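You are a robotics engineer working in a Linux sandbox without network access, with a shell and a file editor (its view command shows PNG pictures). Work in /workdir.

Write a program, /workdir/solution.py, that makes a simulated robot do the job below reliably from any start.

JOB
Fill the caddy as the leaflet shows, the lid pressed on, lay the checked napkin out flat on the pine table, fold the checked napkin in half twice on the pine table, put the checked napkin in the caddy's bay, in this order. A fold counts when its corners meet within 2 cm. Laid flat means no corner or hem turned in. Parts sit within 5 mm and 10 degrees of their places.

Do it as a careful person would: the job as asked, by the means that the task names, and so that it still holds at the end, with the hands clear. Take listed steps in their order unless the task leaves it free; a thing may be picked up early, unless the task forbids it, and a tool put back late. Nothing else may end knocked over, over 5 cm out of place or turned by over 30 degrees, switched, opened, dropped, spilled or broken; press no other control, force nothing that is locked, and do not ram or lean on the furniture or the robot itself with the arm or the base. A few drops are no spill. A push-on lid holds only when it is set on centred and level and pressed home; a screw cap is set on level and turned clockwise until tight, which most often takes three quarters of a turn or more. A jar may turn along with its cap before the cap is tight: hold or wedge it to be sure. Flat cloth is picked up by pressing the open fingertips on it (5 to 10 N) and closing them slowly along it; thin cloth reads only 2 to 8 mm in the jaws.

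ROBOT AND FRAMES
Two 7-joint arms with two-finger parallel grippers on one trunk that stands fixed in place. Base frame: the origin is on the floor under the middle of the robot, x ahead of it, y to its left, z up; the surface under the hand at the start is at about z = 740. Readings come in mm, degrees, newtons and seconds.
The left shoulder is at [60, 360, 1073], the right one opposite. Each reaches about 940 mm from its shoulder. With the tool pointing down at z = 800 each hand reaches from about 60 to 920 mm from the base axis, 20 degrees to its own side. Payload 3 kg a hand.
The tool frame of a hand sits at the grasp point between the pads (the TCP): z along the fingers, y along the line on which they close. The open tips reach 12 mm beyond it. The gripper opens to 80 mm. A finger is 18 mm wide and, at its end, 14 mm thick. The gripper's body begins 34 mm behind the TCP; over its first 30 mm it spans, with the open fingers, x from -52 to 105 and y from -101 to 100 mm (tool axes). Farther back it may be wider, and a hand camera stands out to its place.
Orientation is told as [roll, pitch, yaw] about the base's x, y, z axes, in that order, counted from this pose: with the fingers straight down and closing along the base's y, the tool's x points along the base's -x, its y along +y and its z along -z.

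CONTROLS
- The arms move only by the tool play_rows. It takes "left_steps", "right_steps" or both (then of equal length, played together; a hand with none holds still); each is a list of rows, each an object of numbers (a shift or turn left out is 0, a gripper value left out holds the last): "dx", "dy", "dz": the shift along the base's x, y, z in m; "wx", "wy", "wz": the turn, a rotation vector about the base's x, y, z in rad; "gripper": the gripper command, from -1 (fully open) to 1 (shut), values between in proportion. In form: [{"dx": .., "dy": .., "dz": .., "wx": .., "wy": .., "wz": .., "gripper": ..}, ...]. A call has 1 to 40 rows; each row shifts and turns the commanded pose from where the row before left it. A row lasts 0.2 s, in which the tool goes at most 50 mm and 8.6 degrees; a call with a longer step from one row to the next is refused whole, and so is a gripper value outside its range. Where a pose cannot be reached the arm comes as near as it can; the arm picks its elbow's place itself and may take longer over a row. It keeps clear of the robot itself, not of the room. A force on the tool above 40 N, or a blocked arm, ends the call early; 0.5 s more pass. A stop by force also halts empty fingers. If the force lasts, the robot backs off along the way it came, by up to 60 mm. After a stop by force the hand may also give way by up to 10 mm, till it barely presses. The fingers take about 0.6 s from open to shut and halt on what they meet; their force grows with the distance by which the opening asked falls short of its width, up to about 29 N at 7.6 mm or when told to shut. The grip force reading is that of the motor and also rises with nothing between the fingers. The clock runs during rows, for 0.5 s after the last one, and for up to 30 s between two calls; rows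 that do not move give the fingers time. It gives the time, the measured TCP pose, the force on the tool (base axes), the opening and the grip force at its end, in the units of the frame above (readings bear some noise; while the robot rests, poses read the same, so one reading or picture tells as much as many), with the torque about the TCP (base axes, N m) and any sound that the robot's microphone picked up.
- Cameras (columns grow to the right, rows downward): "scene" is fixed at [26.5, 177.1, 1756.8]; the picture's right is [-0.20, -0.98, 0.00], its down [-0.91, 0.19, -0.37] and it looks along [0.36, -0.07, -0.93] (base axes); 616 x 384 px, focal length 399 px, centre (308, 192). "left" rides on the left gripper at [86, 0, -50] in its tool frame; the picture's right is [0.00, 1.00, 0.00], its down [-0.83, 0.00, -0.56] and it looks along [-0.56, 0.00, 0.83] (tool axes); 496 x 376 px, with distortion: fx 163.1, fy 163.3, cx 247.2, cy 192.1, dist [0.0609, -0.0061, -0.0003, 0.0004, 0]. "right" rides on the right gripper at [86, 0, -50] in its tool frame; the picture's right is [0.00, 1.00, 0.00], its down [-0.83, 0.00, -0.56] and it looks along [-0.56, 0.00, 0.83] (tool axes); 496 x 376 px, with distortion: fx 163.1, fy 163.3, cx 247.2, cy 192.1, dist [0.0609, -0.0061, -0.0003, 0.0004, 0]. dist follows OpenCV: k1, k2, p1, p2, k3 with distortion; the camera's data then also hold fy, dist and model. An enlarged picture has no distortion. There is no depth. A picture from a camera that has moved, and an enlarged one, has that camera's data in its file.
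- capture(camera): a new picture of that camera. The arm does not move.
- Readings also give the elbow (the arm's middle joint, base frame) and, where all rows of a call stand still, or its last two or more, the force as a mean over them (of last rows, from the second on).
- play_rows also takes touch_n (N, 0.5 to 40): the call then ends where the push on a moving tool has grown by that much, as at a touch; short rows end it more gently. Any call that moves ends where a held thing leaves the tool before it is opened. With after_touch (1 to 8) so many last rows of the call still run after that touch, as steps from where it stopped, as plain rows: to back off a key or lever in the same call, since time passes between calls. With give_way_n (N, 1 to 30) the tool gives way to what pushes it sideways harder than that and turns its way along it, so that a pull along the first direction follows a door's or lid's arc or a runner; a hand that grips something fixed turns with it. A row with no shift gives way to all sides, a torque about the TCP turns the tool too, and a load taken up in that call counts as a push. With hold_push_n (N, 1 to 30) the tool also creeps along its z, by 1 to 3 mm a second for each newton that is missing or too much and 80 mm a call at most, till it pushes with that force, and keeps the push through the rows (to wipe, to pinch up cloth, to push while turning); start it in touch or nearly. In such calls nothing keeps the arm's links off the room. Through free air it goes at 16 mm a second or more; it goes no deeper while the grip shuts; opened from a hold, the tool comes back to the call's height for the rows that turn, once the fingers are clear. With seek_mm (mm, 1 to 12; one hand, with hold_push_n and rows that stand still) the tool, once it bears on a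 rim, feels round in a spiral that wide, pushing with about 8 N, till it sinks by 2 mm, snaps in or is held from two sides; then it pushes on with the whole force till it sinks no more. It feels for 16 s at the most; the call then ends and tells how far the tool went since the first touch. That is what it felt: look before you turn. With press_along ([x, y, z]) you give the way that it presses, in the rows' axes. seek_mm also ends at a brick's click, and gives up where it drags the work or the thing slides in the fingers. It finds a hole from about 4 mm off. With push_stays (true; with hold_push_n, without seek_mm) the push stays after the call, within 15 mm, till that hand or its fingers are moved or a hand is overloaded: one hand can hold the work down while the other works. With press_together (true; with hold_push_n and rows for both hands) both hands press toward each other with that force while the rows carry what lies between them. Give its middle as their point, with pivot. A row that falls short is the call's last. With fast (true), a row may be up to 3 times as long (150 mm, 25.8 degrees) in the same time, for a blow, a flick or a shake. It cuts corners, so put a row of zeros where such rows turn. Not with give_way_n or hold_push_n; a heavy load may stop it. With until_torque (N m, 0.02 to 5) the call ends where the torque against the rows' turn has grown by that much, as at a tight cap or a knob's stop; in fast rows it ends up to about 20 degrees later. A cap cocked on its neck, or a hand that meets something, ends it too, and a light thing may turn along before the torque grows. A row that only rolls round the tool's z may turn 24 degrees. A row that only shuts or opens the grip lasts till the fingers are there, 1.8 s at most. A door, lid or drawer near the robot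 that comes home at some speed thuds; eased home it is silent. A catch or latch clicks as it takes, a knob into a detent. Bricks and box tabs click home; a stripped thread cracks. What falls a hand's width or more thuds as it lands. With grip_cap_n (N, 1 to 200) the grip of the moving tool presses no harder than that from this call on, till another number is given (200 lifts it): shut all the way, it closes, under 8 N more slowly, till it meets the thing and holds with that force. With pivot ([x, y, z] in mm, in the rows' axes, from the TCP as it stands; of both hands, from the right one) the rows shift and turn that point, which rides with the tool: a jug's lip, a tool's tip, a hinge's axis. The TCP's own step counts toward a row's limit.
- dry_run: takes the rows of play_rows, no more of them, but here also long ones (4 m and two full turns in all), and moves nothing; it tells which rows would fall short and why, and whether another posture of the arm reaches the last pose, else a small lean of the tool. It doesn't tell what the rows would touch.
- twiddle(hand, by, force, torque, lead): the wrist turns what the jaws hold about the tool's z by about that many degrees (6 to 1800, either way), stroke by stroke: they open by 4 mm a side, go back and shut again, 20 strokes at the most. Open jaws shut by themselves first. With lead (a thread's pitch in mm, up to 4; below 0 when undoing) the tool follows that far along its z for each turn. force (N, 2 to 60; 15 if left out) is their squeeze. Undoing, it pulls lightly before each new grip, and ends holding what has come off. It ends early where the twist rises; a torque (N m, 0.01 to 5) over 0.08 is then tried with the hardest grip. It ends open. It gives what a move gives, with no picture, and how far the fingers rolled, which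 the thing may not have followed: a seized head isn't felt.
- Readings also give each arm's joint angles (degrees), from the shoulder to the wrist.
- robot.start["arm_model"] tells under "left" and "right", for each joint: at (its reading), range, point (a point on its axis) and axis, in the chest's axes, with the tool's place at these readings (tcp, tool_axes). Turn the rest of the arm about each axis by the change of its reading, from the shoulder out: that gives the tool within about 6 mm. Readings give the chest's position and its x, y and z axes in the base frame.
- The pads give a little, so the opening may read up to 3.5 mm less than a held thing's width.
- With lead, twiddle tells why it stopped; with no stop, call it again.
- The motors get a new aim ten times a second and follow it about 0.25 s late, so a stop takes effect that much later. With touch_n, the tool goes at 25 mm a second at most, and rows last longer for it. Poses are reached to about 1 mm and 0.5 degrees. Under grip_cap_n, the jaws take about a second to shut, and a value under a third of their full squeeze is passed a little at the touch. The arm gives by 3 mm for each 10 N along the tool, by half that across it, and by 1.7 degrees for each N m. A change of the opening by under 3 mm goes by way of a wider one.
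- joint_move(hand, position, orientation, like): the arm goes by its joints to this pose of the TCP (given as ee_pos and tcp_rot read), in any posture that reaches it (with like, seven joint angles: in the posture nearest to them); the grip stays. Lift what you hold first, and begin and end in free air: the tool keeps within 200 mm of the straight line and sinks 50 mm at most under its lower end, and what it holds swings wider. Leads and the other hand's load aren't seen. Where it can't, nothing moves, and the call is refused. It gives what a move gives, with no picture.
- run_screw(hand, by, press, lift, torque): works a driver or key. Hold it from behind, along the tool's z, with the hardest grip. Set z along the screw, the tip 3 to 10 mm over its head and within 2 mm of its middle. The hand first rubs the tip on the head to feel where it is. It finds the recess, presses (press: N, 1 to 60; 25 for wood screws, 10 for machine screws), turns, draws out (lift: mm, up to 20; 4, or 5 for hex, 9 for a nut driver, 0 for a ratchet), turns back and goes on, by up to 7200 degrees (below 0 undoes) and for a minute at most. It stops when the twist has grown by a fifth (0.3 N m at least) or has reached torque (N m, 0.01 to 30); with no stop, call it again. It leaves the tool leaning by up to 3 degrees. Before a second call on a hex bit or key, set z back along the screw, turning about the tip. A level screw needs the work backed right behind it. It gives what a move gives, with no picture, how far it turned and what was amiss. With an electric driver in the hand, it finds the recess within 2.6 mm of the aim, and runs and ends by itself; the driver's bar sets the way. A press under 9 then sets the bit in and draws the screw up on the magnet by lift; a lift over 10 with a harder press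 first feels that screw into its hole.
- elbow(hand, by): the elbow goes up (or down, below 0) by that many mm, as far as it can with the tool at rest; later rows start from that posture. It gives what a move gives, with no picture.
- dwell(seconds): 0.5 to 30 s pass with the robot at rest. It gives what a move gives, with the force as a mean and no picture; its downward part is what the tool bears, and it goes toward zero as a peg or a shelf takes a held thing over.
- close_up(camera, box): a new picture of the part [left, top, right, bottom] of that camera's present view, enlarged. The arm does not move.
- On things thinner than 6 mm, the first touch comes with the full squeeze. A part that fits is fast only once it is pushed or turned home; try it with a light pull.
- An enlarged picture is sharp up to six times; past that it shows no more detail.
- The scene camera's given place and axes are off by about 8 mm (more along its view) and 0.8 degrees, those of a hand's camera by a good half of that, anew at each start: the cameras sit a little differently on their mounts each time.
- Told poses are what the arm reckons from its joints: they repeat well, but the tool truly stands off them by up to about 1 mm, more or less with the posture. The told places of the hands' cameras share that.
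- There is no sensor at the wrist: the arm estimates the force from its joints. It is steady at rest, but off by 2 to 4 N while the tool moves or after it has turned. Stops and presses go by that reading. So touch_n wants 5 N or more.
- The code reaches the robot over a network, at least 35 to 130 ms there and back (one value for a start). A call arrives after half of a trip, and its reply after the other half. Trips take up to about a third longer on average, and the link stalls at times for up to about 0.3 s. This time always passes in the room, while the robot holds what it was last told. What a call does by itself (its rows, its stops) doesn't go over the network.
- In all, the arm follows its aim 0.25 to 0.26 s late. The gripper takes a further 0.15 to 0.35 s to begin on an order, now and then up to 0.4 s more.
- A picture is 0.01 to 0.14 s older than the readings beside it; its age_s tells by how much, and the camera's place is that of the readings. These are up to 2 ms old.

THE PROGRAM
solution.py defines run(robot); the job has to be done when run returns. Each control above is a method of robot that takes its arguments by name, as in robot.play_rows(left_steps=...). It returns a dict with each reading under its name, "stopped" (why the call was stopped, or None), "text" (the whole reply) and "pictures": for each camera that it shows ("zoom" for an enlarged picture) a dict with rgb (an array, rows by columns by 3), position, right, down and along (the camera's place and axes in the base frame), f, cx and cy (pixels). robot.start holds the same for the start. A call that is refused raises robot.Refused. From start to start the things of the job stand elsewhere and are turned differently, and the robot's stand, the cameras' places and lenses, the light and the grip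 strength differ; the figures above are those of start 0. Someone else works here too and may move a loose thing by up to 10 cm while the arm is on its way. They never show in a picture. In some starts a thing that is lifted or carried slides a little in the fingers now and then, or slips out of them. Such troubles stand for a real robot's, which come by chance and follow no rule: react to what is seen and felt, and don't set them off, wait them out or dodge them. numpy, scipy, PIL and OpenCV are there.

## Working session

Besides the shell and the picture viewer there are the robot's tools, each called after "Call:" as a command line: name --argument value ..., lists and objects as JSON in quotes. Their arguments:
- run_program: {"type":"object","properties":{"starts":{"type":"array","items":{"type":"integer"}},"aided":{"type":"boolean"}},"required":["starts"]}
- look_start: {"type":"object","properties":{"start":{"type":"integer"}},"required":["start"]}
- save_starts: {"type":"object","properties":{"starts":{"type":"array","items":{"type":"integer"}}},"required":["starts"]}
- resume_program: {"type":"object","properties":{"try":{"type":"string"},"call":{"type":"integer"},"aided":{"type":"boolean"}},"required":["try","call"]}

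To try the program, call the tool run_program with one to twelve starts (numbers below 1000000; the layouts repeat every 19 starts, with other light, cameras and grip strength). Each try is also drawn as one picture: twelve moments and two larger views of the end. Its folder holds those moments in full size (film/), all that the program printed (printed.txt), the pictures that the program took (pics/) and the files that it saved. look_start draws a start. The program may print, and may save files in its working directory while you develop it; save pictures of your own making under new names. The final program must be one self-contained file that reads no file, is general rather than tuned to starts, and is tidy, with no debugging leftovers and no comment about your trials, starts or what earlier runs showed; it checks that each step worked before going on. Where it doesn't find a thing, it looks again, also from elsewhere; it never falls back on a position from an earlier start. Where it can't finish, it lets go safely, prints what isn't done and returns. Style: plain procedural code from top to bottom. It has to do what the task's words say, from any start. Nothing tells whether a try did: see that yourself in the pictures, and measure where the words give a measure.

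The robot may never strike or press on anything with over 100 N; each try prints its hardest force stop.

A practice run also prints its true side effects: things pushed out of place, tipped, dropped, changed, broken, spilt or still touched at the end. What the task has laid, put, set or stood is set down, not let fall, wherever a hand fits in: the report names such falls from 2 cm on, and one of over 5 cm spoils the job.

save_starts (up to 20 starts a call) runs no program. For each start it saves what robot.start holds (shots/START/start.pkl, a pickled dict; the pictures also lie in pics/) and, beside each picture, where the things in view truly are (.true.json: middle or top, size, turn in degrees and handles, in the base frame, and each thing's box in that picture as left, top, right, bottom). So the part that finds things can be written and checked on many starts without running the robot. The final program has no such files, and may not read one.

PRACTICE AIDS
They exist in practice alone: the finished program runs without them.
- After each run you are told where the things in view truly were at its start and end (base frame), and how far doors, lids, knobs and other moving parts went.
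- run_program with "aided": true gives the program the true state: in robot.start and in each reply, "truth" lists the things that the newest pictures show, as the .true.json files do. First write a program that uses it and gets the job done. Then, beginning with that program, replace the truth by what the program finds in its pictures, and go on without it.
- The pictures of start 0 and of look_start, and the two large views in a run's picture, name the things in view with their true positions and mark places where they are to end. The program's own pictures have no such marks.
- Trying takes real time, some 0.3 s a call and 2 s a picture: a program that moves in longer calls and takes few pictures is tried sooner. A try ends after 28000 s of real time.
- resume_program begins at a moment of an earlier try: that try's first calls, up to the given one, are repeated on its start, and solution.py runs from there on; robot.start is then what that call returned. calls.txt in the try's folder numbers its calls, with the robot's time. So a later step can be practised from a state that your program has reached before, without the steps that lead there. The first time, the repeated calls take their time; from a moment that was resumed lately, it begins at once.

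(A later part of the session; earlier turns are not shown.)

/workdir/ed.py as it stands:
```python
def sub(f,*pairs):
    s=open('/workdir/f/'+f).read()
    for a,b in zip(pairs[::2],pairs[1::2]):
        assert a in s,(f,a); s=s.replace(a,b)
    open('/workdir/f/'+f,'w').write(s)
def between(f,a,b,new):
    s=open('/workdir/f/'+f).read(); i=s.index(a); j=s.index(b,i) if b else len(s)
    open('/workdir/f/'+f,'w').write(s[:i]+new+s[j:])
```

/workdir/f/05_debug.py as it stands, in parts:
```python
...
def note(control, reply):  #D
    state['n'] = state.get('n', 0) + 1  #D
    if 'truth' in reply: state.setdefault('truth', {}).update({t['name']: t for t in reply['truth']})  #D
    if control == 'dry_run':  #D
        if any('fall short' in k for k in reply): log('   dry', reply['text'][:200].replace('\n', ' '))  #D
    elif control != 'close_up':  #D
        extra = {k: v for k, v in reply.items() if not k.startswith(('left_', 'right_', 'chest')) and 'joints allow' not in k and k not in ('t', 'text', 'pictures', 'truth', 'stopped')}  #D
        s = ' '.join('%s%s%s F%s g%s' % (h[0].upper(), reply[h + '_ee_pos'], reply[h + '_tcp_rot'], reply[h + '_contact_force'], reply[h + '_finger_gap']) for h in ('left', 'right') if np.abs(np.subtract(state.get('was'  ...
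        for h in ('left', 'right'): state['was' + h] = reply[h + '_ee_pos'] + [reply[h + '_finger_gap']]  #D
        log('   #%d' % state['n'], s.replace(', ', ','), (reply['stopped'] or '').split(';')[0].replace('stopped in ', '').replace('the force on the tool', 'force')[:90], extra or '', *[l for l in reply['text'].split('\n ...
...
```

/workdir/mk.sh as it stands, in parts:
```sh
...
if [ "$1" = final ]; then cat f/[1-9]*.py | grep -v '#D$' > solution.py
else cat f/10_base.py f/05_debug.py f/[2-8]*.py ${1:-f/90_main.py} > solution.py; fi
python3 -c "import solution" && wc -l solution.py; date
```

Call:
run_program --starts '[0,1,4,5,7,15,16,17,9,8]' --aided true

```text
start 0: the program crashed; ended at 241 s after 165 calls; force stops 1, the hardest at 40 N; side effects: none; picture: runs/013_start0/film.png
truly, at the start (base frame, mm): supper caddy middle [495.0, -41.0, 755.0], turned -90.0 degrees; chili shaker middle [261.0, 58.0, 772.0], turned -145.0 degrees; salt shaker middle [364.0, 163.0, 772.0], turned 178.0 degrees; pepper shaker middle [347.0, 3.0, 784.0], turned -169.0 degrees; butter pot middle [286.0, 191.0, 761.0], turned -9.0 degrees; butter pot lid middle [310.0, -243.0, 753.0], turned 76.0 degrees; checked napkin middle [447.0, 365.0, 754.0], its own corners [[479.0, 393.0, 741.0], [528.0, 325.0, 746.0], [481.0, 238.0, 741.0], [339.0, 461.0, 741.0]], 33% lying open; pine table top [645.0, 250.0, 740.0], turned 90.0 degrees; caddy's bay top [495.0, -5.0, 746.0], turned 90.0 degrees; shaker board middle [320.0, -35.0, 746.0], turned -90.0 degrees; caddy leaflet middle [846.0, 238.0, 873.0], turned -90.0 degrees
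truly, at the end (base frame, mm): supper caddy middle [495.0, -41.0, 755.0], turned -90.0 degrees; salt shaker middle [574.0, -153.0, 778.0], turned 138.0 degrees; pepper shaker middle [524.0, -152.0, 778.0], turned 161.0 degrees; butter pot middle [420.0, -150.0, 767.0], turned -32.0 degrees; checked napkin middle [447.0, 365.0, 754.0], its own corners [[479.0, 393.0, 741.0], [528.0, 325.0, 746.0], [486.0, 240.0, 748.0], [341.0, 464.0, 741.0]], 33% lying open; pine table top [645.0, 250.0, 740.0], turned 90.0 degrees; caddy's bay top [495.0, -5.0, 746.0], turned 90.0 degrees; caddy leaflet middle [846.0, 238.0, 873.0], turned -90.0 degrees
Traceback (most recent call last):
  File "solution.py", line 1153, in run
    call('capture', camera='scene'); cloth_log('hang')
    ~~~~^^^^^^^^^^^^^^^^^^^^^^^^^^^
  File "solution.py", line 80, in call
    note(control, reply)  #D
    ~~~~^^^^^^^^^^^^^^^^
  File "solution.py", line 60, in note
    s = ' '.join('%s%s%s F%s g%s' % (h[0].upper(), reply[h + '_ee_pos'], reply[h + '_tcp_rot'], reply[h + '_contact_force'], reply[h + '_finger_gap']) for h in ('left', 'right') if np.abs(np.subtract(state.get('was' + h, 0), reply[h + '_ee_pos'] + [reply[h + '_finger_gap']])).max() > 0.9)  #D
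  File "solution.py", line 60, in <genexpr>
    s = ' '.join('%s%s%s F%s g%s' % (h[0].upper(), reply[h + '_ee_pos'], reply[h + '_tcp_rot'], reply[h + '_contact_force'], reply[h + '_finger_gap']) for h in ('left', 'right') if np.abs(np.subtract(state.get('was' + h, 0), reply[h + '_ee_pos'] + [reply[h + '_finger_gap']])).max() > 0.9)  #D
                                                                                                                                                                                                                                 ~~~~~^^^^^^^^^^^^^^^
KeyError: 'left_ee_pos'

start 1: the program crashed; ended at 230 s after 156 calls; force stops 0; side effects: napkin is still touched; picture: runs/013_start1/film.png
truly, at the start (base frame, mm): supper caddy middle [545.0, -141.0, 755.0], turned -90.0 degrees; chili shaker middle [321.0, 58.0, 772.0], turned 103.0 degrees; salt shaker middle [382.0, -105.0, 784.0], turned 91.0 degrees; pepper shaker middle [314.0, -112.0, 772.0], turned -141.0 degrees; butter pot middle [313.0, -287.0, 766.0], turned 71.0 degrees; butter pot lid middle [403.0, -339.0, 753.0], turned -16.0 degrees; checked napkin middle [534.0, 210.0, 755.0], its own corners [[571.0, 241.0, 741.0], [617.0, 161.0, 756.0], [542.0, 89.0, 741.0], [450.0, 322.0, 741.0]], 33% lying open; pine table top [695.0, 150.0, 740.0], turned 90.0 degrees; caddy's bay top [545.0, -105.0, 746.0], turned 90.0 degrees; shaker board middle [369.0, -111.0, 746.0], turned -92.0 degrees; caddy leaflet middle [917.0, 127.0, 873.0], turned -91.0 degrees
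truly, at the end (base frame, mm): supper caddy middle [545.0, -141.0, 755.0], turned -90.0 degrees; chili shaker middle [523.0, -251.0, 778.0], turned 53.0 degrees; salt shaker middle [626.0, -251.0, 778.0], turned 61.0 degrees; pepper shaker middle [573.0, -251.0, 778.0], turned -171.0 degrees; butter pot middle [471.0, -252.0, 767.0], turned -60.0 degrees; butter pot lid middle [471.0, -252.0, 795.0], turned -47.0 degrees; checked napkin middle [598.0, 219.0, 955.0], its own corners [[577.0, 364.0, 790.0], [639.0, 80.0, 821.0], [560.0, 75.0, 1100.0], [569.0, 371.0, 1093.0]], 12% lying open; pine table top [695.0, 150.0, 740.0], turned 90.0 degrees; caddy's bay top [545.0, -105.0, 746.0], turned 90.0 degrees; caddy leaflet middle [917.0, 127.0, 873.0], turned -91.0 degrees; shaker board middle [369.0, -111.0, 746.0], turned -92.0 degrees
Traceback (most recent call last):
  File "solution.py", line 1153, in run
    call('capture', camera='scene'); cloth_log('hang')
    ~~~~^^^^^^^^^^^^^^^^^^^^^^^^^^^
  File "solution.py", line 80, in call
    note(control, reply)  #D
    ~~~~^^^^^^^^^^^^^^^^
  File "solution.py", line 60, in note
    s = ' '.join('%s%s%s F%s g%s' % (h[0].upper(), reply[h + '_ee_pos'], reply[h + '_tcp_rot'], reply[h + '_contact_force'], reply[h + '_finger_gap']) for h in ('left', 'right') if np.abs(np.subtract(state.get('was' + h, 0), reply[h + '_ee_pos'] + [reply[h + '_finger_gap']])).max() > 0.9)  #D
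  File "solution.py", line 60, in <genexpr>
    s = ' '.join('%s%s%s F%s g%s' % (h[0].upper(), reply[h + '_ee_pos'], reply[h + '_tcp_rot'], reply[h + '_contact_force'], reply[h + '_finger_gap']) for h in ('left', 'right') if np.abs(np.subtract(state.get('was' + h, 0), reply[h + '_ee_pos'] + [reply[h + '_finger_gap']])).max() > 0.9)  #D
                                                                                                                                                                                                                                 ~~~~~^^^^^^^^^^^^^^^
KeyError: 'left_ee_pos'

start 4: the program crashed; ended at 256 s after 192 calls; force stops 0; side effects: napkin is still touched; picture: runs/013_start4/film.png
truly, at the start (base frame, mm): supper caddy middle [544.0, -106.0, 755.0], turned -87.0 degrees; chili shaker middle [367.0, 45.0, 784.0], turned -90.0 degrees; salt shaker middle [376.0, -69.0, 784.0], turned 171.0 degrees; pepper shaker middle [312.0, 57.0, 772.0], turned -54.0 degrees; butter pot middle [427.0, 111.0, 761.0], turned -26.0 degrees; butter pot lid middle [351.0, -190.0, 765.0], turned -166.0 degrees; checked napkin middle [549.0, 302.0, 755.0], its own corners [[588.0, 322.0, 741.0], [623.0, 239.0, 742.0], [554.0, 177.0, 742.0], [468.0, 418.0, 741.0]], 36% lying open; pine table top [695.0, 200.0, 740.0], turned 90.0 degrees; caddy's bay top [542.0, -70.0, 746.0], turned 93.0 degrees; shaker board middle [367.0, -87.0, 746.0], turned -90.0 degrees
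truly, at the end (base frame, mm): supper caddy middle [544.0, -106.0, 755.0], turned -87.0 degrees; chili shaker middle [526.0, -219.0, 778.0], turned -120.0 degrees; salt shaker middle [627.0, -212.0, 778.0], turned 142.0 degrees; pepper shaker middle [579.0, -216.0, 778.0], turned -44.0 degrees; butter pot middle [474.0, -220.0, 767.0], turned -133.0 degrees; butter pot lid middle [474.0, -220.0, 795.0], turned -176.0 degrees; checked napkin middle [592.0, 277.0, 934.0], its own corners [[586.0, 444.0, 785.0], [599.0, 136.0, 764.0], [582.0, 105.0, 1081.0], [584.0, 416.0, 1078.0]], 10% lying open; pine table top [695.0, 200.0, 740.0], turned 90.0 degrees; caddy's bay top [542.0, -70.0, 746.0], turned 93.0 degrees; caddy leaflet middle [908.0, 187.0, 873.0], turned -87.0 degrees; shaker board middle [367.0, -87.0, 746.0], turned -90.0 degrees
Traceback (most recent call last):
  File "solution.py", line 1153, in run
    call('capture', camera='scene'); cloth_log('hang')
    ~~~~^^^^^^^^^^^^^^^^^^^^^^^^^^^
  File "solution.py", line 80, in call
    note(control, reply)  #D
    ~~~~^^^^^^^^^^^^^^^^
  File "solution.py", line 60, in note
    s = ' '.join('%s%s%s F%s g%s' % (h[0].upper(), reply[h + '_ee_pos'], reply[h + '_tcp_rot'], reply[h + '_contact_force'], reply[h + '_finger_gap']) for h in ('left', 'right') if np.abs(np.subtract(state.get('was' + h, 0), reply[h + '_ee_pos'] + [reply[h + '_finger_gap']])).max() > 0.9)  #D
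  File "solution.py", line 60, in <genexpr>
    s = ' '.join('%s%s%s F%s g%s' % (h[0].upper(), reply[h + '_ee_pos'], reply[h + '_tcp_rot'], reply[h + '_contact_force'], reply[h + '_finger_gap']) for h in ('left', 'right') if np.abs(np.subtract(state.get('was' + h, 0), reply[h + '_ee_pos'] + [reply[h + '_finger_gap']])).max() > 0.9)  #D
                                                                                                                                                                                                                                 ~~~~~^^^^^^^^^^^^^^^
KeyError: 'left_ee_pos'

start 5: the program crashed; ended at 202 s after 154 calls; force stops 0; side effects: napkin is still touched; picture: runs/013_start5/film.png
truly, at the start (base frame, mm): supper caddy middle [586.0, -82.0, 755.0], turned -90.0 degrees; chili shaker middle [466.0, 111.0, 772.0], turned 49.0 degrees; salt shaker middle [445.0, -19.0, 784.0], turned -90.0 degrees; pepper shaker middle [363.0, -53.0, 772.0], turned 53.0 degrees; butter pot middle [364.0, -135.0, 767.0], turned -29.0 degrees; butter pot lid middle [466.0, -292.0, 753.0], turned -117.0 degrees; checked napkin middle [552.0, 244.0, 755.0], its own corners [[589.0, 281.0, 741.0], [639.0, 206.0, 747.0], [578.0, 124.0, 741.0], [431.0, 329.0, 744.0]], 37% lying open; pine table top [745.0, 200.0, 740.0], turned 90.0 degrees; caddy's bay top [586.0, -46.0, 746.0], turned 90.0 degrees; shaker board middle [420.0, -85.0, 746.0], turned -90.0 degrees
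truly, at the end (base frame, mm): supper caddy middle [586.0, -82.0, 755.0], turned -90.0 degrees; chili shaker middle [563.0, -192.0, 778.0], turned 19.0 degrees; salt shaker middle [665.0, -193.0, 778.0], turned -110.0 degrees; pepper shaker middle [614.0, -193.0, 778.0], turned 23.0 degrees; butter pot lid middle [511.0, -193.0, 795.0], turned -107.0 degrees; checked napkin middle [650.0, 271.0, 961.0], its own corners [[634.0, 406.0, 789.0], [645.0, 119.0, 826.0], [615.0, 127.0, 1078.0], [622.0, 431.0, 1095.0]], 11% lying open; pine table top [745.0, 200.0, 740.0], turned 90.0 degrees; caddy's bay top [586.0, -46.0, 746.0], turned 90.0 degrees; caddy leaflet middle [957.0, 148.0, 873.0], turned -109.0 degrees
Traceback (most recent call last):
  File "solution.py", line 1153, in run
    call('capture', camera='scene'); cloth_log('hang')
    ~~~~^^^^^^^^^^^^^^^^^^^^^^^^^^^
  File "solution.py", line 80, in call
    note(control, reply)  #D
    ~~~~^^^^^^^^^^^^^^^^
  File "solution.py", line 60, in note
    s = ' '.join('%s%s%s F%s g%s' % (h[0].upper(), reply[h + '_ee_pos'], reply[h + '_tcp_rot'], reply[h + '_contact_force'], reply[h + '_finger_gap']) for h in ('left', 'right') if np.abs(np.subtract(state.get('was' + h, 0), reply[h + '_ee_pos'] + [reply[h + '_finger_gap']])).max() > 0.9)  #D
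  File "solution.py", line 60, in <genexpr>
    s = ' '.join('%s%s%s F%s g%s' % (h[0].upper(), reply[h + '_ee_pos'], reply[h + '_tcp_rot'], reply[h + '_contact_force'], reply[h + '_finger_gap']) for h in ('left', 'right') if np.abs(np.subtract(state.get('was' + h, 0), reply[h + '_ee_pos'] + [reply[h + '_finger_gap']])).max() > 0.9)  #D
                                                                                                                                                                                                                                 ~~~~~^^^^^^^^^^^^^^^
KeyError: 'left_ee_pos'

start 7: the program crashed; ended at 228 s after 176 calls; force stops 0; side effects: napkin is still touched; picture: runs/013_start7/film.png
truly, at the start (base frame, mm): supper caddy middle [545.0, -41.0, 755.0], turned -90.0 degrees; chili shaker middle [378.0, 22.0, 784.0], turned -17.0 degrees; salt shaker middle [401.0, -70.0, 784.0], turned -13.0 degrees; pepper shaker middle [398.0, 147.0, 772.0], turned 16.0 degrees; butter pot middle [346.0, -175.0, 773.0], turned 81.0 degrees; butter pot lid middle [430.0, -245.0, 753.0], turned -72.0 degrees; checked napkin middle [533.0, 320.0, 757.0], its own corners [[563.0, 352.0, 741.0], [618.0, 285.0, 741.0], [550.0, 188.0, 741.0], [442.0, 408.0, 741.0]], 32% lying open; pine table top [695.0, 250.0, 740.0], turned 90.0 degrees; caddy's bay top [545.0, -5.0, 746.0], turned 90.0 degrees; shaker board middle [370.0, -35.0, 746.0], turned -90.0 degrees; caddy leaflet middle [893.0, 189.0, 873.0], turned -76.0 degrees
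truly, at the end (base frame, mm): supper caddy middle [545.0, -41.0, 755.0], turned -90.0 degrees; chili shaker middle [524.0, -152.0, 778.0], turned -47.0 degrees; salt shaker middle [624.0, -153.0, 778.0], turned -32.0 degrees; pepper shaker middle [574.0, -152.0, 778.0], turned -32.0 degrees; checked napkin middle [635.0, 331.0, 960.0], its own corners [[599.0, 476.0, 801.0], [638.0, 171.0, 812.0], [607.0, 182.0, 1101.0], [624.0, 454.0, 1092.0]], 11% lying open; pine table top [695.0, 250.0, 740.0], turned 90.0 degrees; caddy's bay top [545.0, -5.0, 746.0], turned 90.0 degrees; caddy leaflet middle [893.0, 189.0, 873.0], turned -76.0 degrees
Traceback (most recent call last):
  File "solution.py", line 1153, in run
    call('capture', camera='scene'); cloth_log('hang')
    ~~~~^^^^^^^^^^^^^^^^^^^^^^^^^^^
  File "solution.py", line 80, in call
    note(control, reply)  #D
    ~~~~^^^^^^^^^^^^^^^^
  File "solution.py", line 60, in note
    s = ' '.join('%s%s%s F%s g%s' % (h[0].upper(), reply[h + '_ee_pos'], reply[h + '_tcp_rot'], reply[h + '_contact_force'], reply[h + '_finger_gap']) for h in ('left', 'right') if np.abs(np.subtract(state.get('was' + h, 0), reply[h + '_ee_pos'] + [reply[h + '_finger_gap']])).max() > 0.9)  #D
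  File "solution.py", line 60, in <genexpr>
    s = ' '.join('%s%s%s F%s g%s' % (h[0].upper(), reply[h + '_ee_pos'], reply[h + '_tcp_rot'], reply[h + '_contact_force'], reply[h + '_finger_gap']) for h in ('left', 'right') if np.abs(np.subtract(state.get('was' + h, 0), reply[h + '_ee_pos'] + [reply[h + '_finger_gap']])).max() > 0.9)  #D
                                                                                                                                                                                                                                 ~~~~~^^^^^^^^^^^^^^^
KeyError: 'left_ee_pos'

start 15: the program crashed; ended at 318 s after 246 calls; force stops 0; side effects: napkin is still touched; picture: runs/013_start15/film.png
truly, at the start (base frame, mm): supper caddy middle [595.0, -71.0, 755.0], turned 178.0 degrees; chili shaker middle [335.0, -74.0, 784.0], turned 99.0 degrees; salt shaker middle [389.0, -326.0, 772.0], turned -140.0 degrees; pepper shaker middle [323.0, -349.0, 772.0], turned -43.0 degrees; butter pot middle [373.0, 68.0, 761.0], turned 71.0 degrees; butter pot lid middle [525.0, -266.0, 753.0], turned -44.0 degrees; checked napkin middle [488.0, 237.0, 755.0], its own corners [[529.0, 264.0, 741.0], [577.0, 213.0, 757.0], [498.0, 108.0, 741.0], [393.0, 334.0, 741.0]], 34% lying open; pine table top [695.0, 150.0, 740.0], turned 90.0 degrees; caddy's bay top [631.0, -72.0, 746.0], turned -2.0 degrees; shaker board middle [370.0, -135.0, 746.0], turned -90.0 degrees; caddy leaflet middle [910.0, 131.0, 873.0], turned -80.0 degrees
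truly, at the end (base frame, mm): supper caddy middle [600.0, -74.0, 755.0], turned 178.0 degrees; chili shaker middle [490.0, -47.0, 778.0], turned 98.0 degrees; salt shaker middle [485.0, -149.0, 778.0], turned -121.0 degrees; pepper shaker middle [487.0, -98.0, 778.0], turned -23.0 degrees; butter pot middle [491.0, 4.0, 767.0], turned 60.0 degrees; butter pot lid middle [491.0, 4.0, 795.0], turned -15.0 degrees; checked napkin middle [599.0, 286.0, 942.0], its own corners [[590.0, 435.0, 780.0], [603.0, 123.0, 794.0], [587.0, 144.0, 1078.0], [589.0, 443.0, 1075.0]], 10% lying open; pine table top [695.0, 150.0, 740.0], turned 90.0 degrees; caddy's bay top [636.0, -75.0, 746.0], turned -2.0 degrees; caddy leaflet middle [910.0, 131.0, 873.0], turned -80.0 degrees
Traceback (most recent call last):
  File "solution.py", line 1153, in run
    call('capture', camera='scene'); cloth_log('hang')
    ~~~~^^^^^^^^^^^^^^^^^^^^^^^^^^^
  File "solution.py", line 80, in call
    note(control, reply)  #D
    ~~~~^^^^^^^^^^^^^^^^
  File "solution.py", line 60, in note
    s = ' '.join('%s%s%s F%s g%s' % (h[0].upper(), reply[h + '_ee_pos'], reply[h + '_tcp_rot'], reply[h + '_contact_force'], reply[h + '_finger_gap']) for h in ('left', 'right') if np.abs(np.subtract(state.get('was' + h, 0), reply[h + '_ee_pos'] + [reply[h + '_finger_gap']])).max() > 0.9)  #D
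  File "solution.py", line 60, in <genexpr>
    s = ' '.join('%s%s%s F%s g%s' % (h[0].upper(), reply[h + '_ee_pos'], reply[h + '_tcp_rot'], reply[h + '_contact_force'], reply[h + '_finger_gap']) for h in ('left', 'right') if np.abs(np.subtract(state.get('was' + h, 0), reply[h + '_ee_pos'] + [reply[h + '_finger_gap']])).max() > 0.9)  #D
                                                                                                                                                                                                                                 ~~~~~^^^^^^^^^^^^^^^
KeyError: 'left_ee_pos'

start 16: the program crashed; ended at 258 s after 188 calls; force stops 0; side effects: napkin is still touched; picture: runs/013_start16/film.png
truly, at the start (base frame, mm): supper caddy middle [545.0, -191.0, 755.0], turned -90.0 degrees; chili shaker middle [306.0, -211.0, 772.0], turned 152.0 degrees; salt shaker middle [320.0, 28.0, 772.0], turned -42.0 degrees; pepper shaker middle [382.0, 26.0, 772.0], turned 122.0 degrees; butter pot middle [386.0, -259.0, 773.0], turned 13.0 degrees; butter pot lid middle [372.0, -355.0, 765.0], turned -41.0 degrees; checked napkin middle [554.0, 180.0, 757.0], its own corners [[591.0, 217.0, 741.0], [641.0, 147.0, 762.0], [576.0, 68.0, 741.0], [459.0, 285.0, 741.0]], 32% lying open; pine table top [695.0, 100.0, 740.0], turned 90.0 degrees; caddy's bay top [545.0, -155.0, 746.0], turned 90.0 degrees; shaker board middle [362.0, -197.0, 746.0], turned -89.0 degrees; caddy leaflet middle [897.0, 65.0, 873.0], turned -86.0 degrees
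truly, at the end (base frame, mm): supper caddy middle [543.0, -190.0, 755.0], turned -91.0 degrees; salt shaker middle [621.0, -302.0, 778.0], turned -83.0 degrees; pepper shaker middle [569.0, -301.0, 778.0], turned 82.0 degrees; checked napkin middle [587.0, 170.0, 939.0], its own corners [[570.0, 317.0, 772.0], [600.0, 8.0, 789.0], [567.0, 20.0, 1099.0], [569.0, 334.0, 1090.0]], 7% lying open; pine table top [695.0, 100.0, 740.0], turned 90.0 degrees; caddy's bay top [543.0, -154.0, 746.0], turned 89.0 degrees; caddy leaflet middle [897.0, 65.0, 873.0], turned -86.0 degrees
Traceback (most recent call last):
  File "solution.py", line 1153, in run
    call('capture', camera='scene'); cloth_log('hang')
    ~~~~^^^^^^^^^^^^^^^^^^^^^^^^^^^
  File "solution.py", line 80, in call
    note(control, reply)  #D
    ~~~~^^^^^^^^^^^^^^^^
  File "solution.py", line 60, in note
    s = ' '.join('%s%s%s F%s g%s' % (h[0].upper(), reply[h + '_ee_pos'], reply[h + '_tcp_rot'], reply[h + '_contact_force'], reply[h + '_finger_gap']) for h in ('left', 'right') if np.abs(np.subtract(state.get('was' + h, 0), reply[h + '_ee_pos'] + [reply[h + '_finger_gap']])).max() > 0.9)  #D
  File "solution.py", line 60, in <genexpr>
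    s = ' '.join('%s%s%s F%s g%s' % (h[0].upper(), reply[h + '_ee_pos'], reply[h + '_tcp_rot'], reply[h + '_contact_force'], reply[h + '_finger_gap']) for h in ('left', 'right') if np.abs(np.subtract(state.get('was' + h, 0), reply[h + '_ee_pos'] + [reply[h + '_finger_gap']])).max() > 0.9)  #D
                                                                                                                                                                                                                                 ~~~~~^^^^^^^^^^^^^^^
KeyError: 'left_ee_pos'

start 17: the program crashed; ended at 219 s after 155 calls; force stops 1, the hardest at 40 N; side effects: none; picture: runs/013_start17/film.png
truly, at the start (base frame, mm): supper caddy middle [546.0, -88.0, 755.0], turned -89.0 degrees; chili shaker middle [371.0, 103.0, 772.0], turned 151.0 degrees; salt shaker middle [351.0, 33.0, 784.0], turned 70.0 degrees; pepper shaker middle [321.0, -42.0, 784.0], turned -13.0 degrees; butter pot middle [348.0, -138.0, 773.0], turned 5.0 degrees; butter pot lid middle [324.0, -269.0, 760.0], turned -88.0 degrees; checked napkin middle [482.0, 320.0, 754.0], its own corners [[528.0, 349.0, 741.0], [576.0, 271.0, 743.0], [480.0, 173.0, 741.0], [365.0, 388.0, 741.0]], 38% lying open; pine table top [695.0, 200.0, 740.0], turned 90.0 degrees; caddy's bay top [545.0, -52.0, 746.0], turned 91.0 degrees; shaker board middle [354.0, -89.0, 746.0], turned -88.0 degrees
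truly, at the end (base frame, mm): supper caddy middle [546.0, -88.0, 755.0], turned -89.0 degrees; chili shaker middle [524.0, -199.0, 778.0], turned 112.0 degrees; salt shaker middle [627.0, -198.0, 778.0], turned 40.0 degrees; pepper shaker middle [576.0, -198.0, 778.0], turned -43.0 degrees; butter pot middle [471.0, -202.0, 767.0], turned 17.0 degrees; butter pot lid middle [471.0, -202.0, 795.0], turned -69.0 degrees; checked napkin middle [481.0, 322.0, 754.0], its own corners [[528.0, 349.0, 741.0], [576.0, 270.0, 744.0], [479.0, 174.0, 743.0], [357.0, 384.0, 741.0]], 39% lying open; pine table top [695.0, 200.0, 740.0], turned 90.0 degrees; caddy's bay top [545.0, -52.0, 746.0], turned 91.0 degrees; caddy leaflet middle [881.0, 128.0, 873.0], turned -99.0 degrees
Traceback (most recent call last):
  File "solution.py", line 1153, in run
    call('capture', camera='scene'); cloth_log('hang')
    ~~~~^^^^^^^^^^^^^^^^^^^^^^^^^^^
  File "solution.py", line 80, in call
    note(control, reply)  #D
    ~~~~^^^^^^^^^^^^^^^^
  File "solution.py", line 60, in note
    s = ' '.join('%s%s%s F%s g%s' % (h[0].upper(), reply[h + '_ee_pos'], reply[h + '_tcp_rot'], reply[h + '_contact_force'], reply[h + '_finger_gap']) for h in ('left', 'right') if np.abs(np.subtract(state.get('was' + h, 0), reply[h + '_ee_pos'] + [reply[h + '_finger_gap']])).max() > 0.9)  #D
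  File "solution.py", line 60, in <genexpr>
    s = ' '.join('%s%s%s F%s g%s' % (h[0].upper(), reply[h + '_ee_pos'], reply[h + '_tcp_rot'], reply[h + '_contact_force'], reply[h + '_finger_gap']) for h in ('left', 'right') if np.abs(np.subtract(state.get('was' + h, 0), reply[h + '_ee_pos'] + [reply[h + '_finger_gap']])).max() > 0.9)  #D
                                                                                                                                                                                                                                 ~~~~~^^^^^^^^^^^^^^^
KeyError: 'left_ee_pos'

start 9: the program crashed; ended at 375 s after 323 calls; force stops 0; side effects: none; picture: runs/013_start9/film.png
truly, at the start (base frame, mm): supper caddy middle [547.0, -180.0, 755.0], turned -89.0 degrees; chili shaker middle [340.0, -301.0, 784.0], turned -38.0 degrees; salt shaker middle [390.0, 18.0, 772.0], turned 2.0 degrees; pepper shaker middle [315.0, -132.0, 772.0], turned -142.0 degrees; butter pot middle [341.0, -221.0, 773.0], turned 76.0 degrees; butter pot lid middle [420.0, -393.0, 753.0], turned 169.0 degrees; checked napkin middle [467.0, 129.0, 755.0], its own corners [[508.0, 154.0, 741.0], [553.0, 84.0, 753.0], [498.0, 14.0, 741.0], [358.0, 227.0, 741.0]], 35% lying open; pine table top [695.0, 100.0, 740.0], turned 90.0 degrees; caddy's bay top [546.0, -144.0, 746.0], turned 91.0 degrees; caddy leaflet middle [865.0, 54.0, 873.0], turned -88.0 degrees; shaker board middle [370.0, -185.0, 746.0], turned -90.0 degrees
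truly, at the end (base frame, mm): supper caddy middle [547.0, -180.0, 755.0], turned -89.0 degrees; chili shaker middle [526.0, -292.0, 778.0], turned -38.0 degrees; salt shaker middle [630.0, -290.0, 778.0], turned -38.0 degrees; pepper shaker middle [579.0, -291.0, 778.0], turned -172.0 degrees; butter pot middle [473.0, -293.0, 767.0], turned 177.0 degrees; butter pot lid middle [438.0, -395.0, 753.0], turned 162.0 degrees; checked napkin middle [467.0, 129.0, 755.0], its own corners [[508.0, 154.0, 741.0], [553.0, 84.0, 753.0], [498.0, 14.0, 741.0], [358.0, 227.0, 741.0]], 35% lying open; pine table top [695.0, 100.0, 740.0], turned 90.0 degrees; caddy's bay top [546.0, -144.0, 746.0], turned 91.0 degrees; shaker board middle [370.0, -185.0, 746.0], turned -90.0 degrees
Traceback (most recent call last):
  File "solution.py", line 1131, in run
    fill_caddy(); log('FILLED', L, V)
    ~~~~~~~~~~^^
  File "solution.py", line 949, in fill_caddy
    raise GiveUp(f'the {name} is not in its place in the caddy')
<run_path>.GiveUp: the lid is not in its place in the caddy

start 8: the program crashed; ended at 213 s after 154 calls; force stops 1, the hardest at 40 N; side effects: none; picture: runs/013_start8/film.png
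truly, at the start (base frame, mm): supper caddy middle [545.0, -91.0, 755.0], turned -90.0 degrees; chili shaker middle [323.0, 92.0, 772.0], turned 6.0 degrees; salt shaker middle [316.0, -39.0, 772.0], turned -146.0 degrees; pepper shaker middle [397.0, -79.0, 784.0], turned 127.0 degrees; butter pot middle [403.0, -287.0, 761.0], turned 41.0 degrees; butter pot lid middle [394.0, -216.0, 765.0], turned -94.0 degrees; checked napkin middle [556.0, 272.0, 756.0], its own corners [[591.0, 307.0, 741.0], [641.0, 222.0, 767.0], [581.0, 155.0, 741.0], [453.0, 373.0, 741.0]], 35% lying open; pine table top [695.0, 200.0, 740.0], turned 90.0 degrees; caddy's bay top [545.0, -55.0, 746.0], turned 90.0 degrees; shaker board middle [370.0, -85.0, 746.0], turned -90.0 degrees; caddy leaflet middle [904.0, 130.0, 873.0], turned -93.0 degrees
truly, at the end (base frame, mm): supper caddy middle [545.0, -91.0, 755.0], turned -90.0 degrees; chili shaker middle [522.0, -202.0, 778.0], turned -34.0 degrees; salt shaker middle [624.0, -202.0, 778.0], turned -126.0 degrees; pepper shaker middle [573.0, -202.0, 778.0], turned 107.0 degrees; butter pot lid middle [470.0, -202.0, 795.0], turned -94.0 degrees; checked napkin middle [552.0, 275.0, 755.0], its own corners [[591.0, 308.0, 741.0], [642.0, 224.0, 768.0], [573.0, 141.0, 742.0], [415.0, 376.0, 741.0]], 39% lying open; pine table top [695.0, 200.0, 740.0], turned 90.0 degrees; caddy's bay top [545.0, -55.0, 746.0], turned 90.0 degrees; caddy leaflet middle [904.0, 130.0, 873.0], turned -93.0 degrees; shaker board middle [370.0, -85.0, 746.0], turned -90.0 degrees
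Traceback (most recent call last):
  File "solution.py", line 1153, in run
    call('capture', camera='scene'); cloth_log('hang')
    ~~~~^^^^^^^^^^^^^^^^^^^^^^^^^^^
  File "solution.py", line 80, in call
    note(control, reply)  #D
    ~~~~^^^^^^^^^^^^^^^^
  File "solution.py", line 60, in note
    s = ' '.join('%s%s%s F%s g%s' % (h[0].upper(), reply[h + '_ee_pos'], reply[h + '_tcp_rot'], reply[h + '_contact_force'], reply[h + '_finger_gap']) for h in ('left', 'right') if np.abs(np.subtract(state.get('was' + h, 0), reply[h + '_ee_pos'] + [reply[h + '_finger_gap']])).max() > 0.9)  #D
  File "solution.py", line 60, in <genexpr>
    s = ' '.join('%s%s%s F%s g%s' % (h[0].upper(), reply[h + '_ee_pos'], reply[h + '_tcp_rot'], reply[h + '_contact_force'], reply[h + '_finger_gap']) for h in ('left', 'right') if np.abs(np.subtract(state.get('was' + h, 0), reply[h + '_ee_pos'] + [reply[h + '_finger_gap']])).max() > 0.9)  #D
                                                                                                                                                                                                                                 ~~~~~^^^^^^^^^^^^^^^
KeyError: 'left_ee_pos'
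```

```bash
cd /workdir; python3 - <<'E'
from ed import *
sub('05_debug.py',"elif control != 'close_up':","elif 'left_ee_pos' in reply and control != 'close_up':")
E
for s in 0 17 8; do echo == $s; sed -n '/FILLED/,$p' runs/013_start$s/log.txt | grep -v "  dry" | sed 's/ \+/ /g; s/\.0\b//g' | cut -c1-210 | tail -22; done
```

```text
== 0
 202.9 hover left [0.42,-2.07] 0.44 0.94
 208.3 #146 R[474.4,248.4,819.6][-0.1,-0.3,115.3] F[-0.7,2.3,-0.7] g80.2 
 208.3 hover right [1.97,-0.59] 3.43 0.94
 211.4 #148 L[343.3,452.8,796.4][-0.2,-0.3,-59.7] F[-1,3.8,-0.7] g39.9 R[477.4,247.4,793.3][0.5,0.4,117.9] F[1,1,-2.4] g39.9 row 3 (left hand): the arm was blocked (arm near the other arm) {'stops so far': 1, '
 212.6 #149 L[342.8,452,791.8][-0.2,-0.3,-59.7] F[-1.6,2.7,1.4] g39.9 R[476.5,248.7,790.3][0.4,0.3,117.9] F[-0.1,1.1,-1.9] g39.9 row 3 (left hand): the arm was blocked (arm near the other arm) {'stops so far': 
 215.4 #150 L[342.9,452,791.8][-0.2,-0.3,-59.7] F[-1.9,2.4,1] g0 R[476.5,248.7,790.3][0.4,0.2,117.9] F[-0.2,1.5,-2] g0 {'stops so far': 2}
 216.7 #151 L[342.7,452.2,817.1][-0.1,-0.2,-59.7] F[-0.3,3.3,-0.3] g0 R[476.4,248.7,815.9][0.3,0.2,118] F[-1.4,0.8,-1.5] g0 {'stops so far': 2}
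 216.7 pinch [0, 0]
 218.1 #152 L[342.7,452.2,817.2][-0.1,-0.3,-59.7] F[-0.3,3.2,-0.2] g23.9 R[476.4,248.5,815.5][0.4,0.2,118] F[-1.5,0.9,-1.6] g23.9 {'stops so far': 2}
 219.8 #153 L[342,451.5,917.4][-0.1,-0.3,-59.7] F[-1.5,1.3,-0.1] g23.9 R[476.3,248.2,915.3][0.4,0.2,118] F[1,2.2,-2.1] g23.9 {'stops so far': 2}
 221.2 #154 L[344.1,452.4,819.8][-0.2,0.1,-59.3] F[-2.2,3.1,0.3] g79.8 {'stops so far': 2}
 221.2 hover left [0.27,0.17] -0.42 0.94
 223 #156 R[476.5,248.2,820.3][0.1,-0.1,118.9] F[-0.6,1.8,-1.6] g79.4 {'stops so far': 2}
 223 hover right [0.22,0.05] -0.01 0.94
 225.5 #158 L[343.3,452.5,759.8][0.1,-0.2,-59.6] F[-1.4,2.8,0.9] g39.9 R[476,248.7,759.7][0.1,0,118.9] F[-2.4,3.4,-0.5] g39.5 {'stops so far': 2}
 226.7 #159 L[344.1,452,752.9][0,-0.3,-59.6] F[-2.6,4.7,14.8] g39.9 R[475.9,249.8,754.1][-0.2,-0.2,118.9] F[-2.2,1.9,3.8] g39.5 {'stops so far': 2}
 230 #160 L[342.5,451.4,752.1][-0.3,0,-59.7] F[-7.8,-1.1,7.9] g14.1 R[476.1,249.9,754.3][-0.4,-0.2,119.3] F[-0.7,2.7,0.2] g11.4 row 4 (left hand): force passed its limit at 40 N (the readings are from after the
 232.6 #161 L[343.7,451.4,776.6][0,0,-59.7] F[-0.8,2.9,0.3] g13.3 R[476.8,249.7,778.5][-0.4,-0.1,119.3] F[0.7,3.1,-0.4] g12.2 {'stops so far': '3, the hardest at 40 N'}
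 232.6 pinch [13.3, 12.2]
 234.6 #162 L[343.4,452.2,876.7][0,0,-59.7] F[-1.3,2.5,0.2] g13.3 R[476.3,250,878.3][-0.5,-0.3,119.3] F[-1.9,2.4,-2] g13.3 {'stops so far': '3, the hardest at 40 N'}
 237.4 #163 L[560,465,1090.1][18.1,-17.2,-47.7] F[-3.2,-0.2,-0.5] g13.3 R[559.3,184.3,1090][-17.9,-17.3,47.6] F[1,0,-1.6] g13.3 {'stops so far': '3, the hardest at 40 N'}
 240.5 #164 L[559.9,488.5,1090.3][18.2,-17.3,-47.8] F[0.9,-0.7,1] g13.3 R[559.8,161.1,1089.7][-18,-17.3,47.9] F[-0.4,0.3,0] g13.3 {'stops so far': '3, the hardest at 40 N'}
== 17
 188.8 FILLED 17 {'across': 1, 'depth': 20, 'gap': 56}
 191.8 #137 L[540,267.5,1038.9][-0.1,15.2,0.3] F[-2.7,0.1,0.2] g80 
 191.8 TRUE look [[528,349,741],[576,271,743],[480,173,741],[365,388,741]] 0.38 784
 191.8 corner [480.46,173.5] 113.52 0.95 [0,0]
 191.8 corner [354.97,401.72] -42.54 0.8 [0,0]
 191.8 corner [548.5,246.51] 80.76 0.42 [1,0]
 191.8 corner [537.92,421.21] -96.05 0.38 [0,1]
 195.5 #144 L[370.3,388,820][0.2,0.1,-42.8] F[-1.2,-0.1,0.4] g80 
 195.5 hover left [5.91,-3.15] -11.24 0.75
 200.2 #146 R[473.2,191.7,820.7][0,-0.1,113.4] F[0.8,0.4,0.1] g79.8 
 200.2 hover right [0.38,0.17] 0.69 0.94
 202.6 #148 L[372.8,383,759.1][-0.1,0.2,-53.9] F[-0.5,-0.4,0] g56 R[472.3,192.2,759.4][0.2,-0.1,114.5] F[0.8,-0.9,2.3] g55.8 
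 203.7 #149 L[373.1,381.9,753.5][0.1,0.1,-53.9] F[0.2,-1.3,4.3] g56 R[473,192.4,754][0.2,-0.2,114.5] F[-1.3,-0.5,6.4] g56 
 211 #150 L[372.9,382.1,753.6][-0.2,-0.3,-53.8] F[-1.3,-1.4,11.6] g19 R[471.7,190.7,752.9][0,-0.1,114.5] F[-2.2,-2.8,5.2] g18.5 row 6 (left hand): force passed its limit at 40 N (the readings are from after the
 212.2 #151 L[373,382.3,777.6][-0.2,-0.4,-53.8] F[-0.7,0.1,-0.9] g19 R[472.6,191.8,777.5][0.1,-0.1,114.5] F[0.7,-0.4,0] g19 {'stops so far': '1, the hardest at 40 N'}
 212.2 pinch [19, 19]
 213.5 #152 L[373.3,382,878.1][-0.2,-0.3,-53.8] F[-1.2,0.5,-0.8] g19 R[472.6,190.8,877.1][0.1,-0.1,114.5] F[-0.5,-0.6,-0.2] g19 {'stops so far': '1, the hardest at 40 N'}
 216.3 #153 L[585.8,418.5,1090.9][18.3,-17.4,-48] F[-0.8,1.6,-1.6] g19 R[585.4,138.3,1091.1][-18.4,-17.6,47.7] F[-0.3,0.7,-0.7] g19 {'stops so far': '1, the hardest at 40 N'}
 219.3 #154 L[585.3,442.9,1090.6][18.4,-17.4,-48] F[1.1,-1.8,-0.3] g19 R[586.3,114.1,1090.6][-18.5,-17.6,47.9] F[-0.6,-1,0.7] g19 {'stops so far': '1, the hardest at 40 N'}
== 8
 180.2 FILLED 8 {'across': 1, 'depth': 20, 'gap': 56}
 182.7 #135 R[399.6,-539.4,1050.3][-0.1,-0.1,-9.9] F[1.4,1.1,-1] g80.1 
 185.5 #136 L[535.2,266.2,1038.9][0,15.1,0.1] F[1,-1.5,-1.4] g80.1 
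 185.5 TRUE look [[591,307,741],[641,222,767],[581,155,741],[453,373,741]] 0.35 792
 185.5 corner [451.68,373.66] -60.89 0.94 [1,0]
 185.5 corner [583.56,155.16] 128.58 0.77 [0,0]
 185.5 corner [653.98,217.71] 141.64 0.77 [1,0]
 185.5 corner [586.57,366.14] -74.79 0.48 [0,0]
 190.3 #143 L[461.9,353.9,819.9][0.2,-0.2,-60.8] F[0.7,-1.9,0.7] g80.1 
 190.3 hover left [0.38,-0.35] -0.12 0.94
 195.1 #145 R[570.9,171.3,820.5][0.3,-0.1,128.4] F[-0.9,0.8,0.4] g80.1 
 195.1 hover right [-0.22,-0.04] -0.24 0.94
 197.3 #147 L[461.7,355.4,760.1][0.2,0.1,-61.4] F[0.4,-2.4,0.8] g56.1 R[571.1,171,759.8][-0.2,0.4,128.4] F[-2.5,-2,0] g56.1 
 198.5 #148 L[461.8,355.8,753.7][0.1,-0.1,-61.4] F[1.7,-3.2,4.8] g56.1 R[571.1,170.9,752.7][-0.1,0.4,128.4] F[-2.5,-2.1,2.4] g56.1 
 203.3 #149 L[462.4,356,753.8][0,0,-61.1] F[1.7,-2.7,0.4] g15.8 R[570.3,170.4,752.4][0,0.3,128.3] F[-0.5,-1.7,1.1] g12.1 row 7 (right hand): force passed its limit at 40 N (the readings are from after the stop)
 204.9 #150 L[462.8,356,778.5][0,-0.1,-61.1] F[0,-1.4,0.2] g10.8 R[570.7,170.4,777.4][0,0.3,128.3] F[-1.8,-1.4,-0.5] g12.1 {'stops so far': '1, the hardest at 40 N'}
 204.9 pinch [10.8, 12.1]
 206.9 #151 L[462.6,356.6,878][0.2,-0.1,-61.1] F[0.4,-2.8,-1] g12.8 R[570.6,170.5,877.4][-0.1,0.3,128.3] F[-1.1,-0.9,-1] g12.1 {'stops so far': '1, the hardest at 40 N'}
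 209.7 #152 L[580.1,414.3,1090.5][17.8,-17.1,-47.6] F[-1,-2.3,-0.6] g12.8 R[580.8,133.7,1089.8][-18.2,-17.5,47.6] F[0.1,0.6,-0.6] g12.1 {'stops so far': '1, the hardest at 40 N'}
 212.6 #153 L[580.2,438.4,1091.2][17.9,-17.1,-47.7] F[1.6,-0.6,0.8] g12.8 R[580.9,110.2,1089.5][-18.2,-17.4,47.9] F[-0.9,1.8,-0.3] g12.1 {'stops so far': '1, the hardest at 40 N'}
```

```bash
cd /workdir; grep -v "#\|cand" runs/013_start9/log.txt | sed 's/ \+/ /g; s/\.0\b//g' | cut -c1-150 | awk '$1>150' | head -70; for s in 0 1 4 5 7 15 16 17 8; do grep "FILLED\|lid height" runs/013_start$s/log.txt | tr '\n' ' '; echo; done
```

```text
 152.8 lowered pot [0.56,0.7,-0.15]
 155.8 is pot [0.92]
 162.3 inspect lid [421.13,-393.68,738.47] [-0.26,0.24,0.94] 0.72
 162.3 is lid [0.78]
 162.3 hold right 40.75 [0.18,-0.09,-0.98]
 164.9 still 0.39
 164.9 final lid [422.61,-396.27,738.82] [-0.38,0.41,0.83] 0.64
 179.3 survey lid [421.93,-400.64,739.97] [-0.19,-0.05,0.98]
 186.4 inspect lid [422.87,-400.45,740.11] [-0.36,-0.17,0.92] 0.7
 186.4 is lid [0.75]
 186.4 hold right 25.76 [0.21,0.11,-0.97]
 190.2 still 0.37
 190.2 final lid [424.45,-400.02,740.44] [-0.54,-0.21,0.82] 0.62
 201.1 confirm [0.48,0.85,0.18] 0.89
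 218.4 inspect lid [469.85,-292.16,771.12] [0.71,-0.13,0.7] 0.53
 218.4 is lid [0.56]
 220.8 confirm [-0.46,-0.9,-0.07] 0.9
 234.1 survey lid [430.96,-398.78,741.87] [-0.24,-0.03,0.97]
 244.1 inspect lid [432.5,-403.36,736.34] [-0.28,0.26,0.92] 0.76
 244.1 is lid [0.78]
 244.1 dry left hand would fall short: row 2, 3, 4, 5, 6 (row 2: the arm is stretched; short by 11 mm and 31 degrees; another posture of the arm reach
 244.1 dry left hand would fall short: row 3 (row 3: the arm is stretched; short by 37 mm and 0 degrees; no clear posture reaches the last pose from h
 244.1 dry left hand would fall short: row 3 (row 3: the arm is stretched; short by 36 mm and 0 degrees; no clear posture reaches the last pose from h
 244.1 dry left hand would fall short: row 2, 3, 4, 5, 6 (row 2: the arm is stretched; short by 11 mm and 31 degrees; no clear posture reaches the las
 244.1 dry left hand would fall short: row 2, 3, 4, 5, 6 (row 2: the arm is stretched; short by 11 mm and 33 degrees; no clear posture reaches the las
 244.1 dry left hand would fall short: row 1, 2, 3 (row 1: the arm is stretched; short by 22 mm and 14 degrees; no clear posture reaches the last pose
 244.1 dry left hand would fall short: row 1, 2, 3 (row 1: the arm is stretched; short by 21 mm and 17 degrees; no clear posture reaches the last pose
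 253.7 confirm [-0.42,0.52,0.01] 0.88
 277.9 inspect lid [470.36,-293.84,772.85] [0.69,0.18,0.7] 0.52
 277.9 is lid [0.53]
 286.2 confirm [0.4,-0.29,-0.1] 0.89
 299.5 survey lid [431.02,-398.75,741.91] [-0.25,-0.04,0.97]
 309.7 inspect lid [431.3,-402.26,738.02] [-0.28,0.26,0.93] 0.74
 309.7 is lid [0.77]
 309.7 dry left hand would fall short: row 2, 3, 4, 5, 6 (row 2: the arm is stretched; short by 10 mm and 29 degrees; another posture of the arm reach
 309.7 dry left hand would fall short: row 2, 3, 4, 5, 6 (row 2: the arm is stretched; short by 10 mm and 31 degrees; another posture of the arm reach
 309.7 dry left hand would fall short: row 2, 3, 4, 5, 6 (row 2: the arm is stretched; short by 10 mm and 29 degrees; another posture of the arm reach
 309.7 dry left hand would fall short: row 3 (row 3: the arm is stretched; short by 25 mm and 0 degrees; no clear posture reaches the last pose from h
 309.7 dry left hand would fall short: row 3 (row 3: the arm is stretched; short by 25 mm and 0 degrees; no clear posture reaches the last pose from h
 309.7 dry left hand would fall short: row 3 (row 3: the arm is stretched; short by 25 mm and 0 degrees; no clear posture reaches the last pose from h
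 309.7 dry left hand would fall short: row 3 (row 3: the arm is stretched; short by 13 mm and 0 degrees; no clear posture reaches the last pose from h
 309.7 dry left hand would fall short: row 3 (row 3: the arm is stretched; short by 13 mm and 0 degrees; no clear posture reaches the last pose from h
 309.7 dry left hand would fall short: row 2, 3, 4, 5, 6 (row 2: the arm is stretched; short by 10 mm and 31 degrees; no clear posture reaches the las
 309.7 dry left hand would fall short: row 2, 3, 4, 5, 6 (row 2: the arm is stretched; short by 10 mm and 29 degrees; no clear posture reaches the las
 309.7 dry left hand would fall short: row 2, 3, 4, 5, 6 (row 2: the arm is stretched; short by 11 mm and 30 degrees; no clear posture reaches the las
 309.7 dry left hand would fall short: row 2, 3, 4, 5, 6 (row 2: the arm is stretched; short by 10 mm and 32 degrees; no clear posture reaches the las
 309.7 dry left hand would fall short: row 1, 2, 3 (row 1: the arm is stretched; short by 22 mm and 14 degrees; no clear posture reaches the last pose
 309.7 dry left hand would fall short: row 1, 2, 3 (row 1: the arm is stretched; short by 21 mm and 16 degrees; no clear posture reaches the last pose
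 309.7 dry left hand would fall short: row 1, 2, 3 (row 1: the arm is stretched; short by 24 mm and 13 degrees; no clear posture reaches the last pose
 320.4 confirm [-0.43,0.12,0.01] 0.85
 341 inspect lid [469.28,-292.47,771.74] [0.72,-0.18,0.67] 0.52
 341 is lid [0.57]
 343.2 confirm [0.31,0.6,0.1] 0.86
 357.2 survey lid [430.77,-398.52,740.78] [-0.2,-0.06,0.98]
 363.1 inspect lid [432.85,-398.23,739.48] [-0.47,-0.15,0.87] 0.71
 363.1 is lid [0.76]
 363.1 hold right 45.14 [0.16,0.03,-0.99]
 366.6 still 0.46
 366.6 final lid [433.29,-397.97,739.5] [-0.52,-0.17,0.84] 0.66
 190.1 lid height 1.5  192.0 FILLED 0 {'across': 1, 'depth': 12, 'gap': 40} 
 194.2 lid height 1.2  195.7 FILLED 1 {'across': 1, 'depth': 20, 'gap': 56} 
 226.3 lid height 1.3  228.2 FILLED 4 {'across': 0, 'depth': 28, 'gap': 42} 
 171.1 lid height 1.3  172.4 FILLED 5 {'across': 1, 'depth': 12, 'gap': 40} 
 196.2 lid height 1.7  198.0 FILLED 7 {'across': 1, 'depth': 20, 'gap': 56} 
 277.7 lid height 1.3  279.1 FILLED 15 {'across': 0, 'depth': 28, 'gap': 42} 
 191.3 lid height -4.4  227.0 lid height 1.3  228.8 FILLED 16 {'across': 1, 'depth': 12, 'gap': 40} 
 187.5 lid height 1.6  188.8 FILLED 17 {'across': 1, 'depth': 20, 'gap': 56} 
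 178.7 lid height 1.3  180.2 FILLED 8 {'across': 1, 'depth': 20, 'gap': 56} 
```

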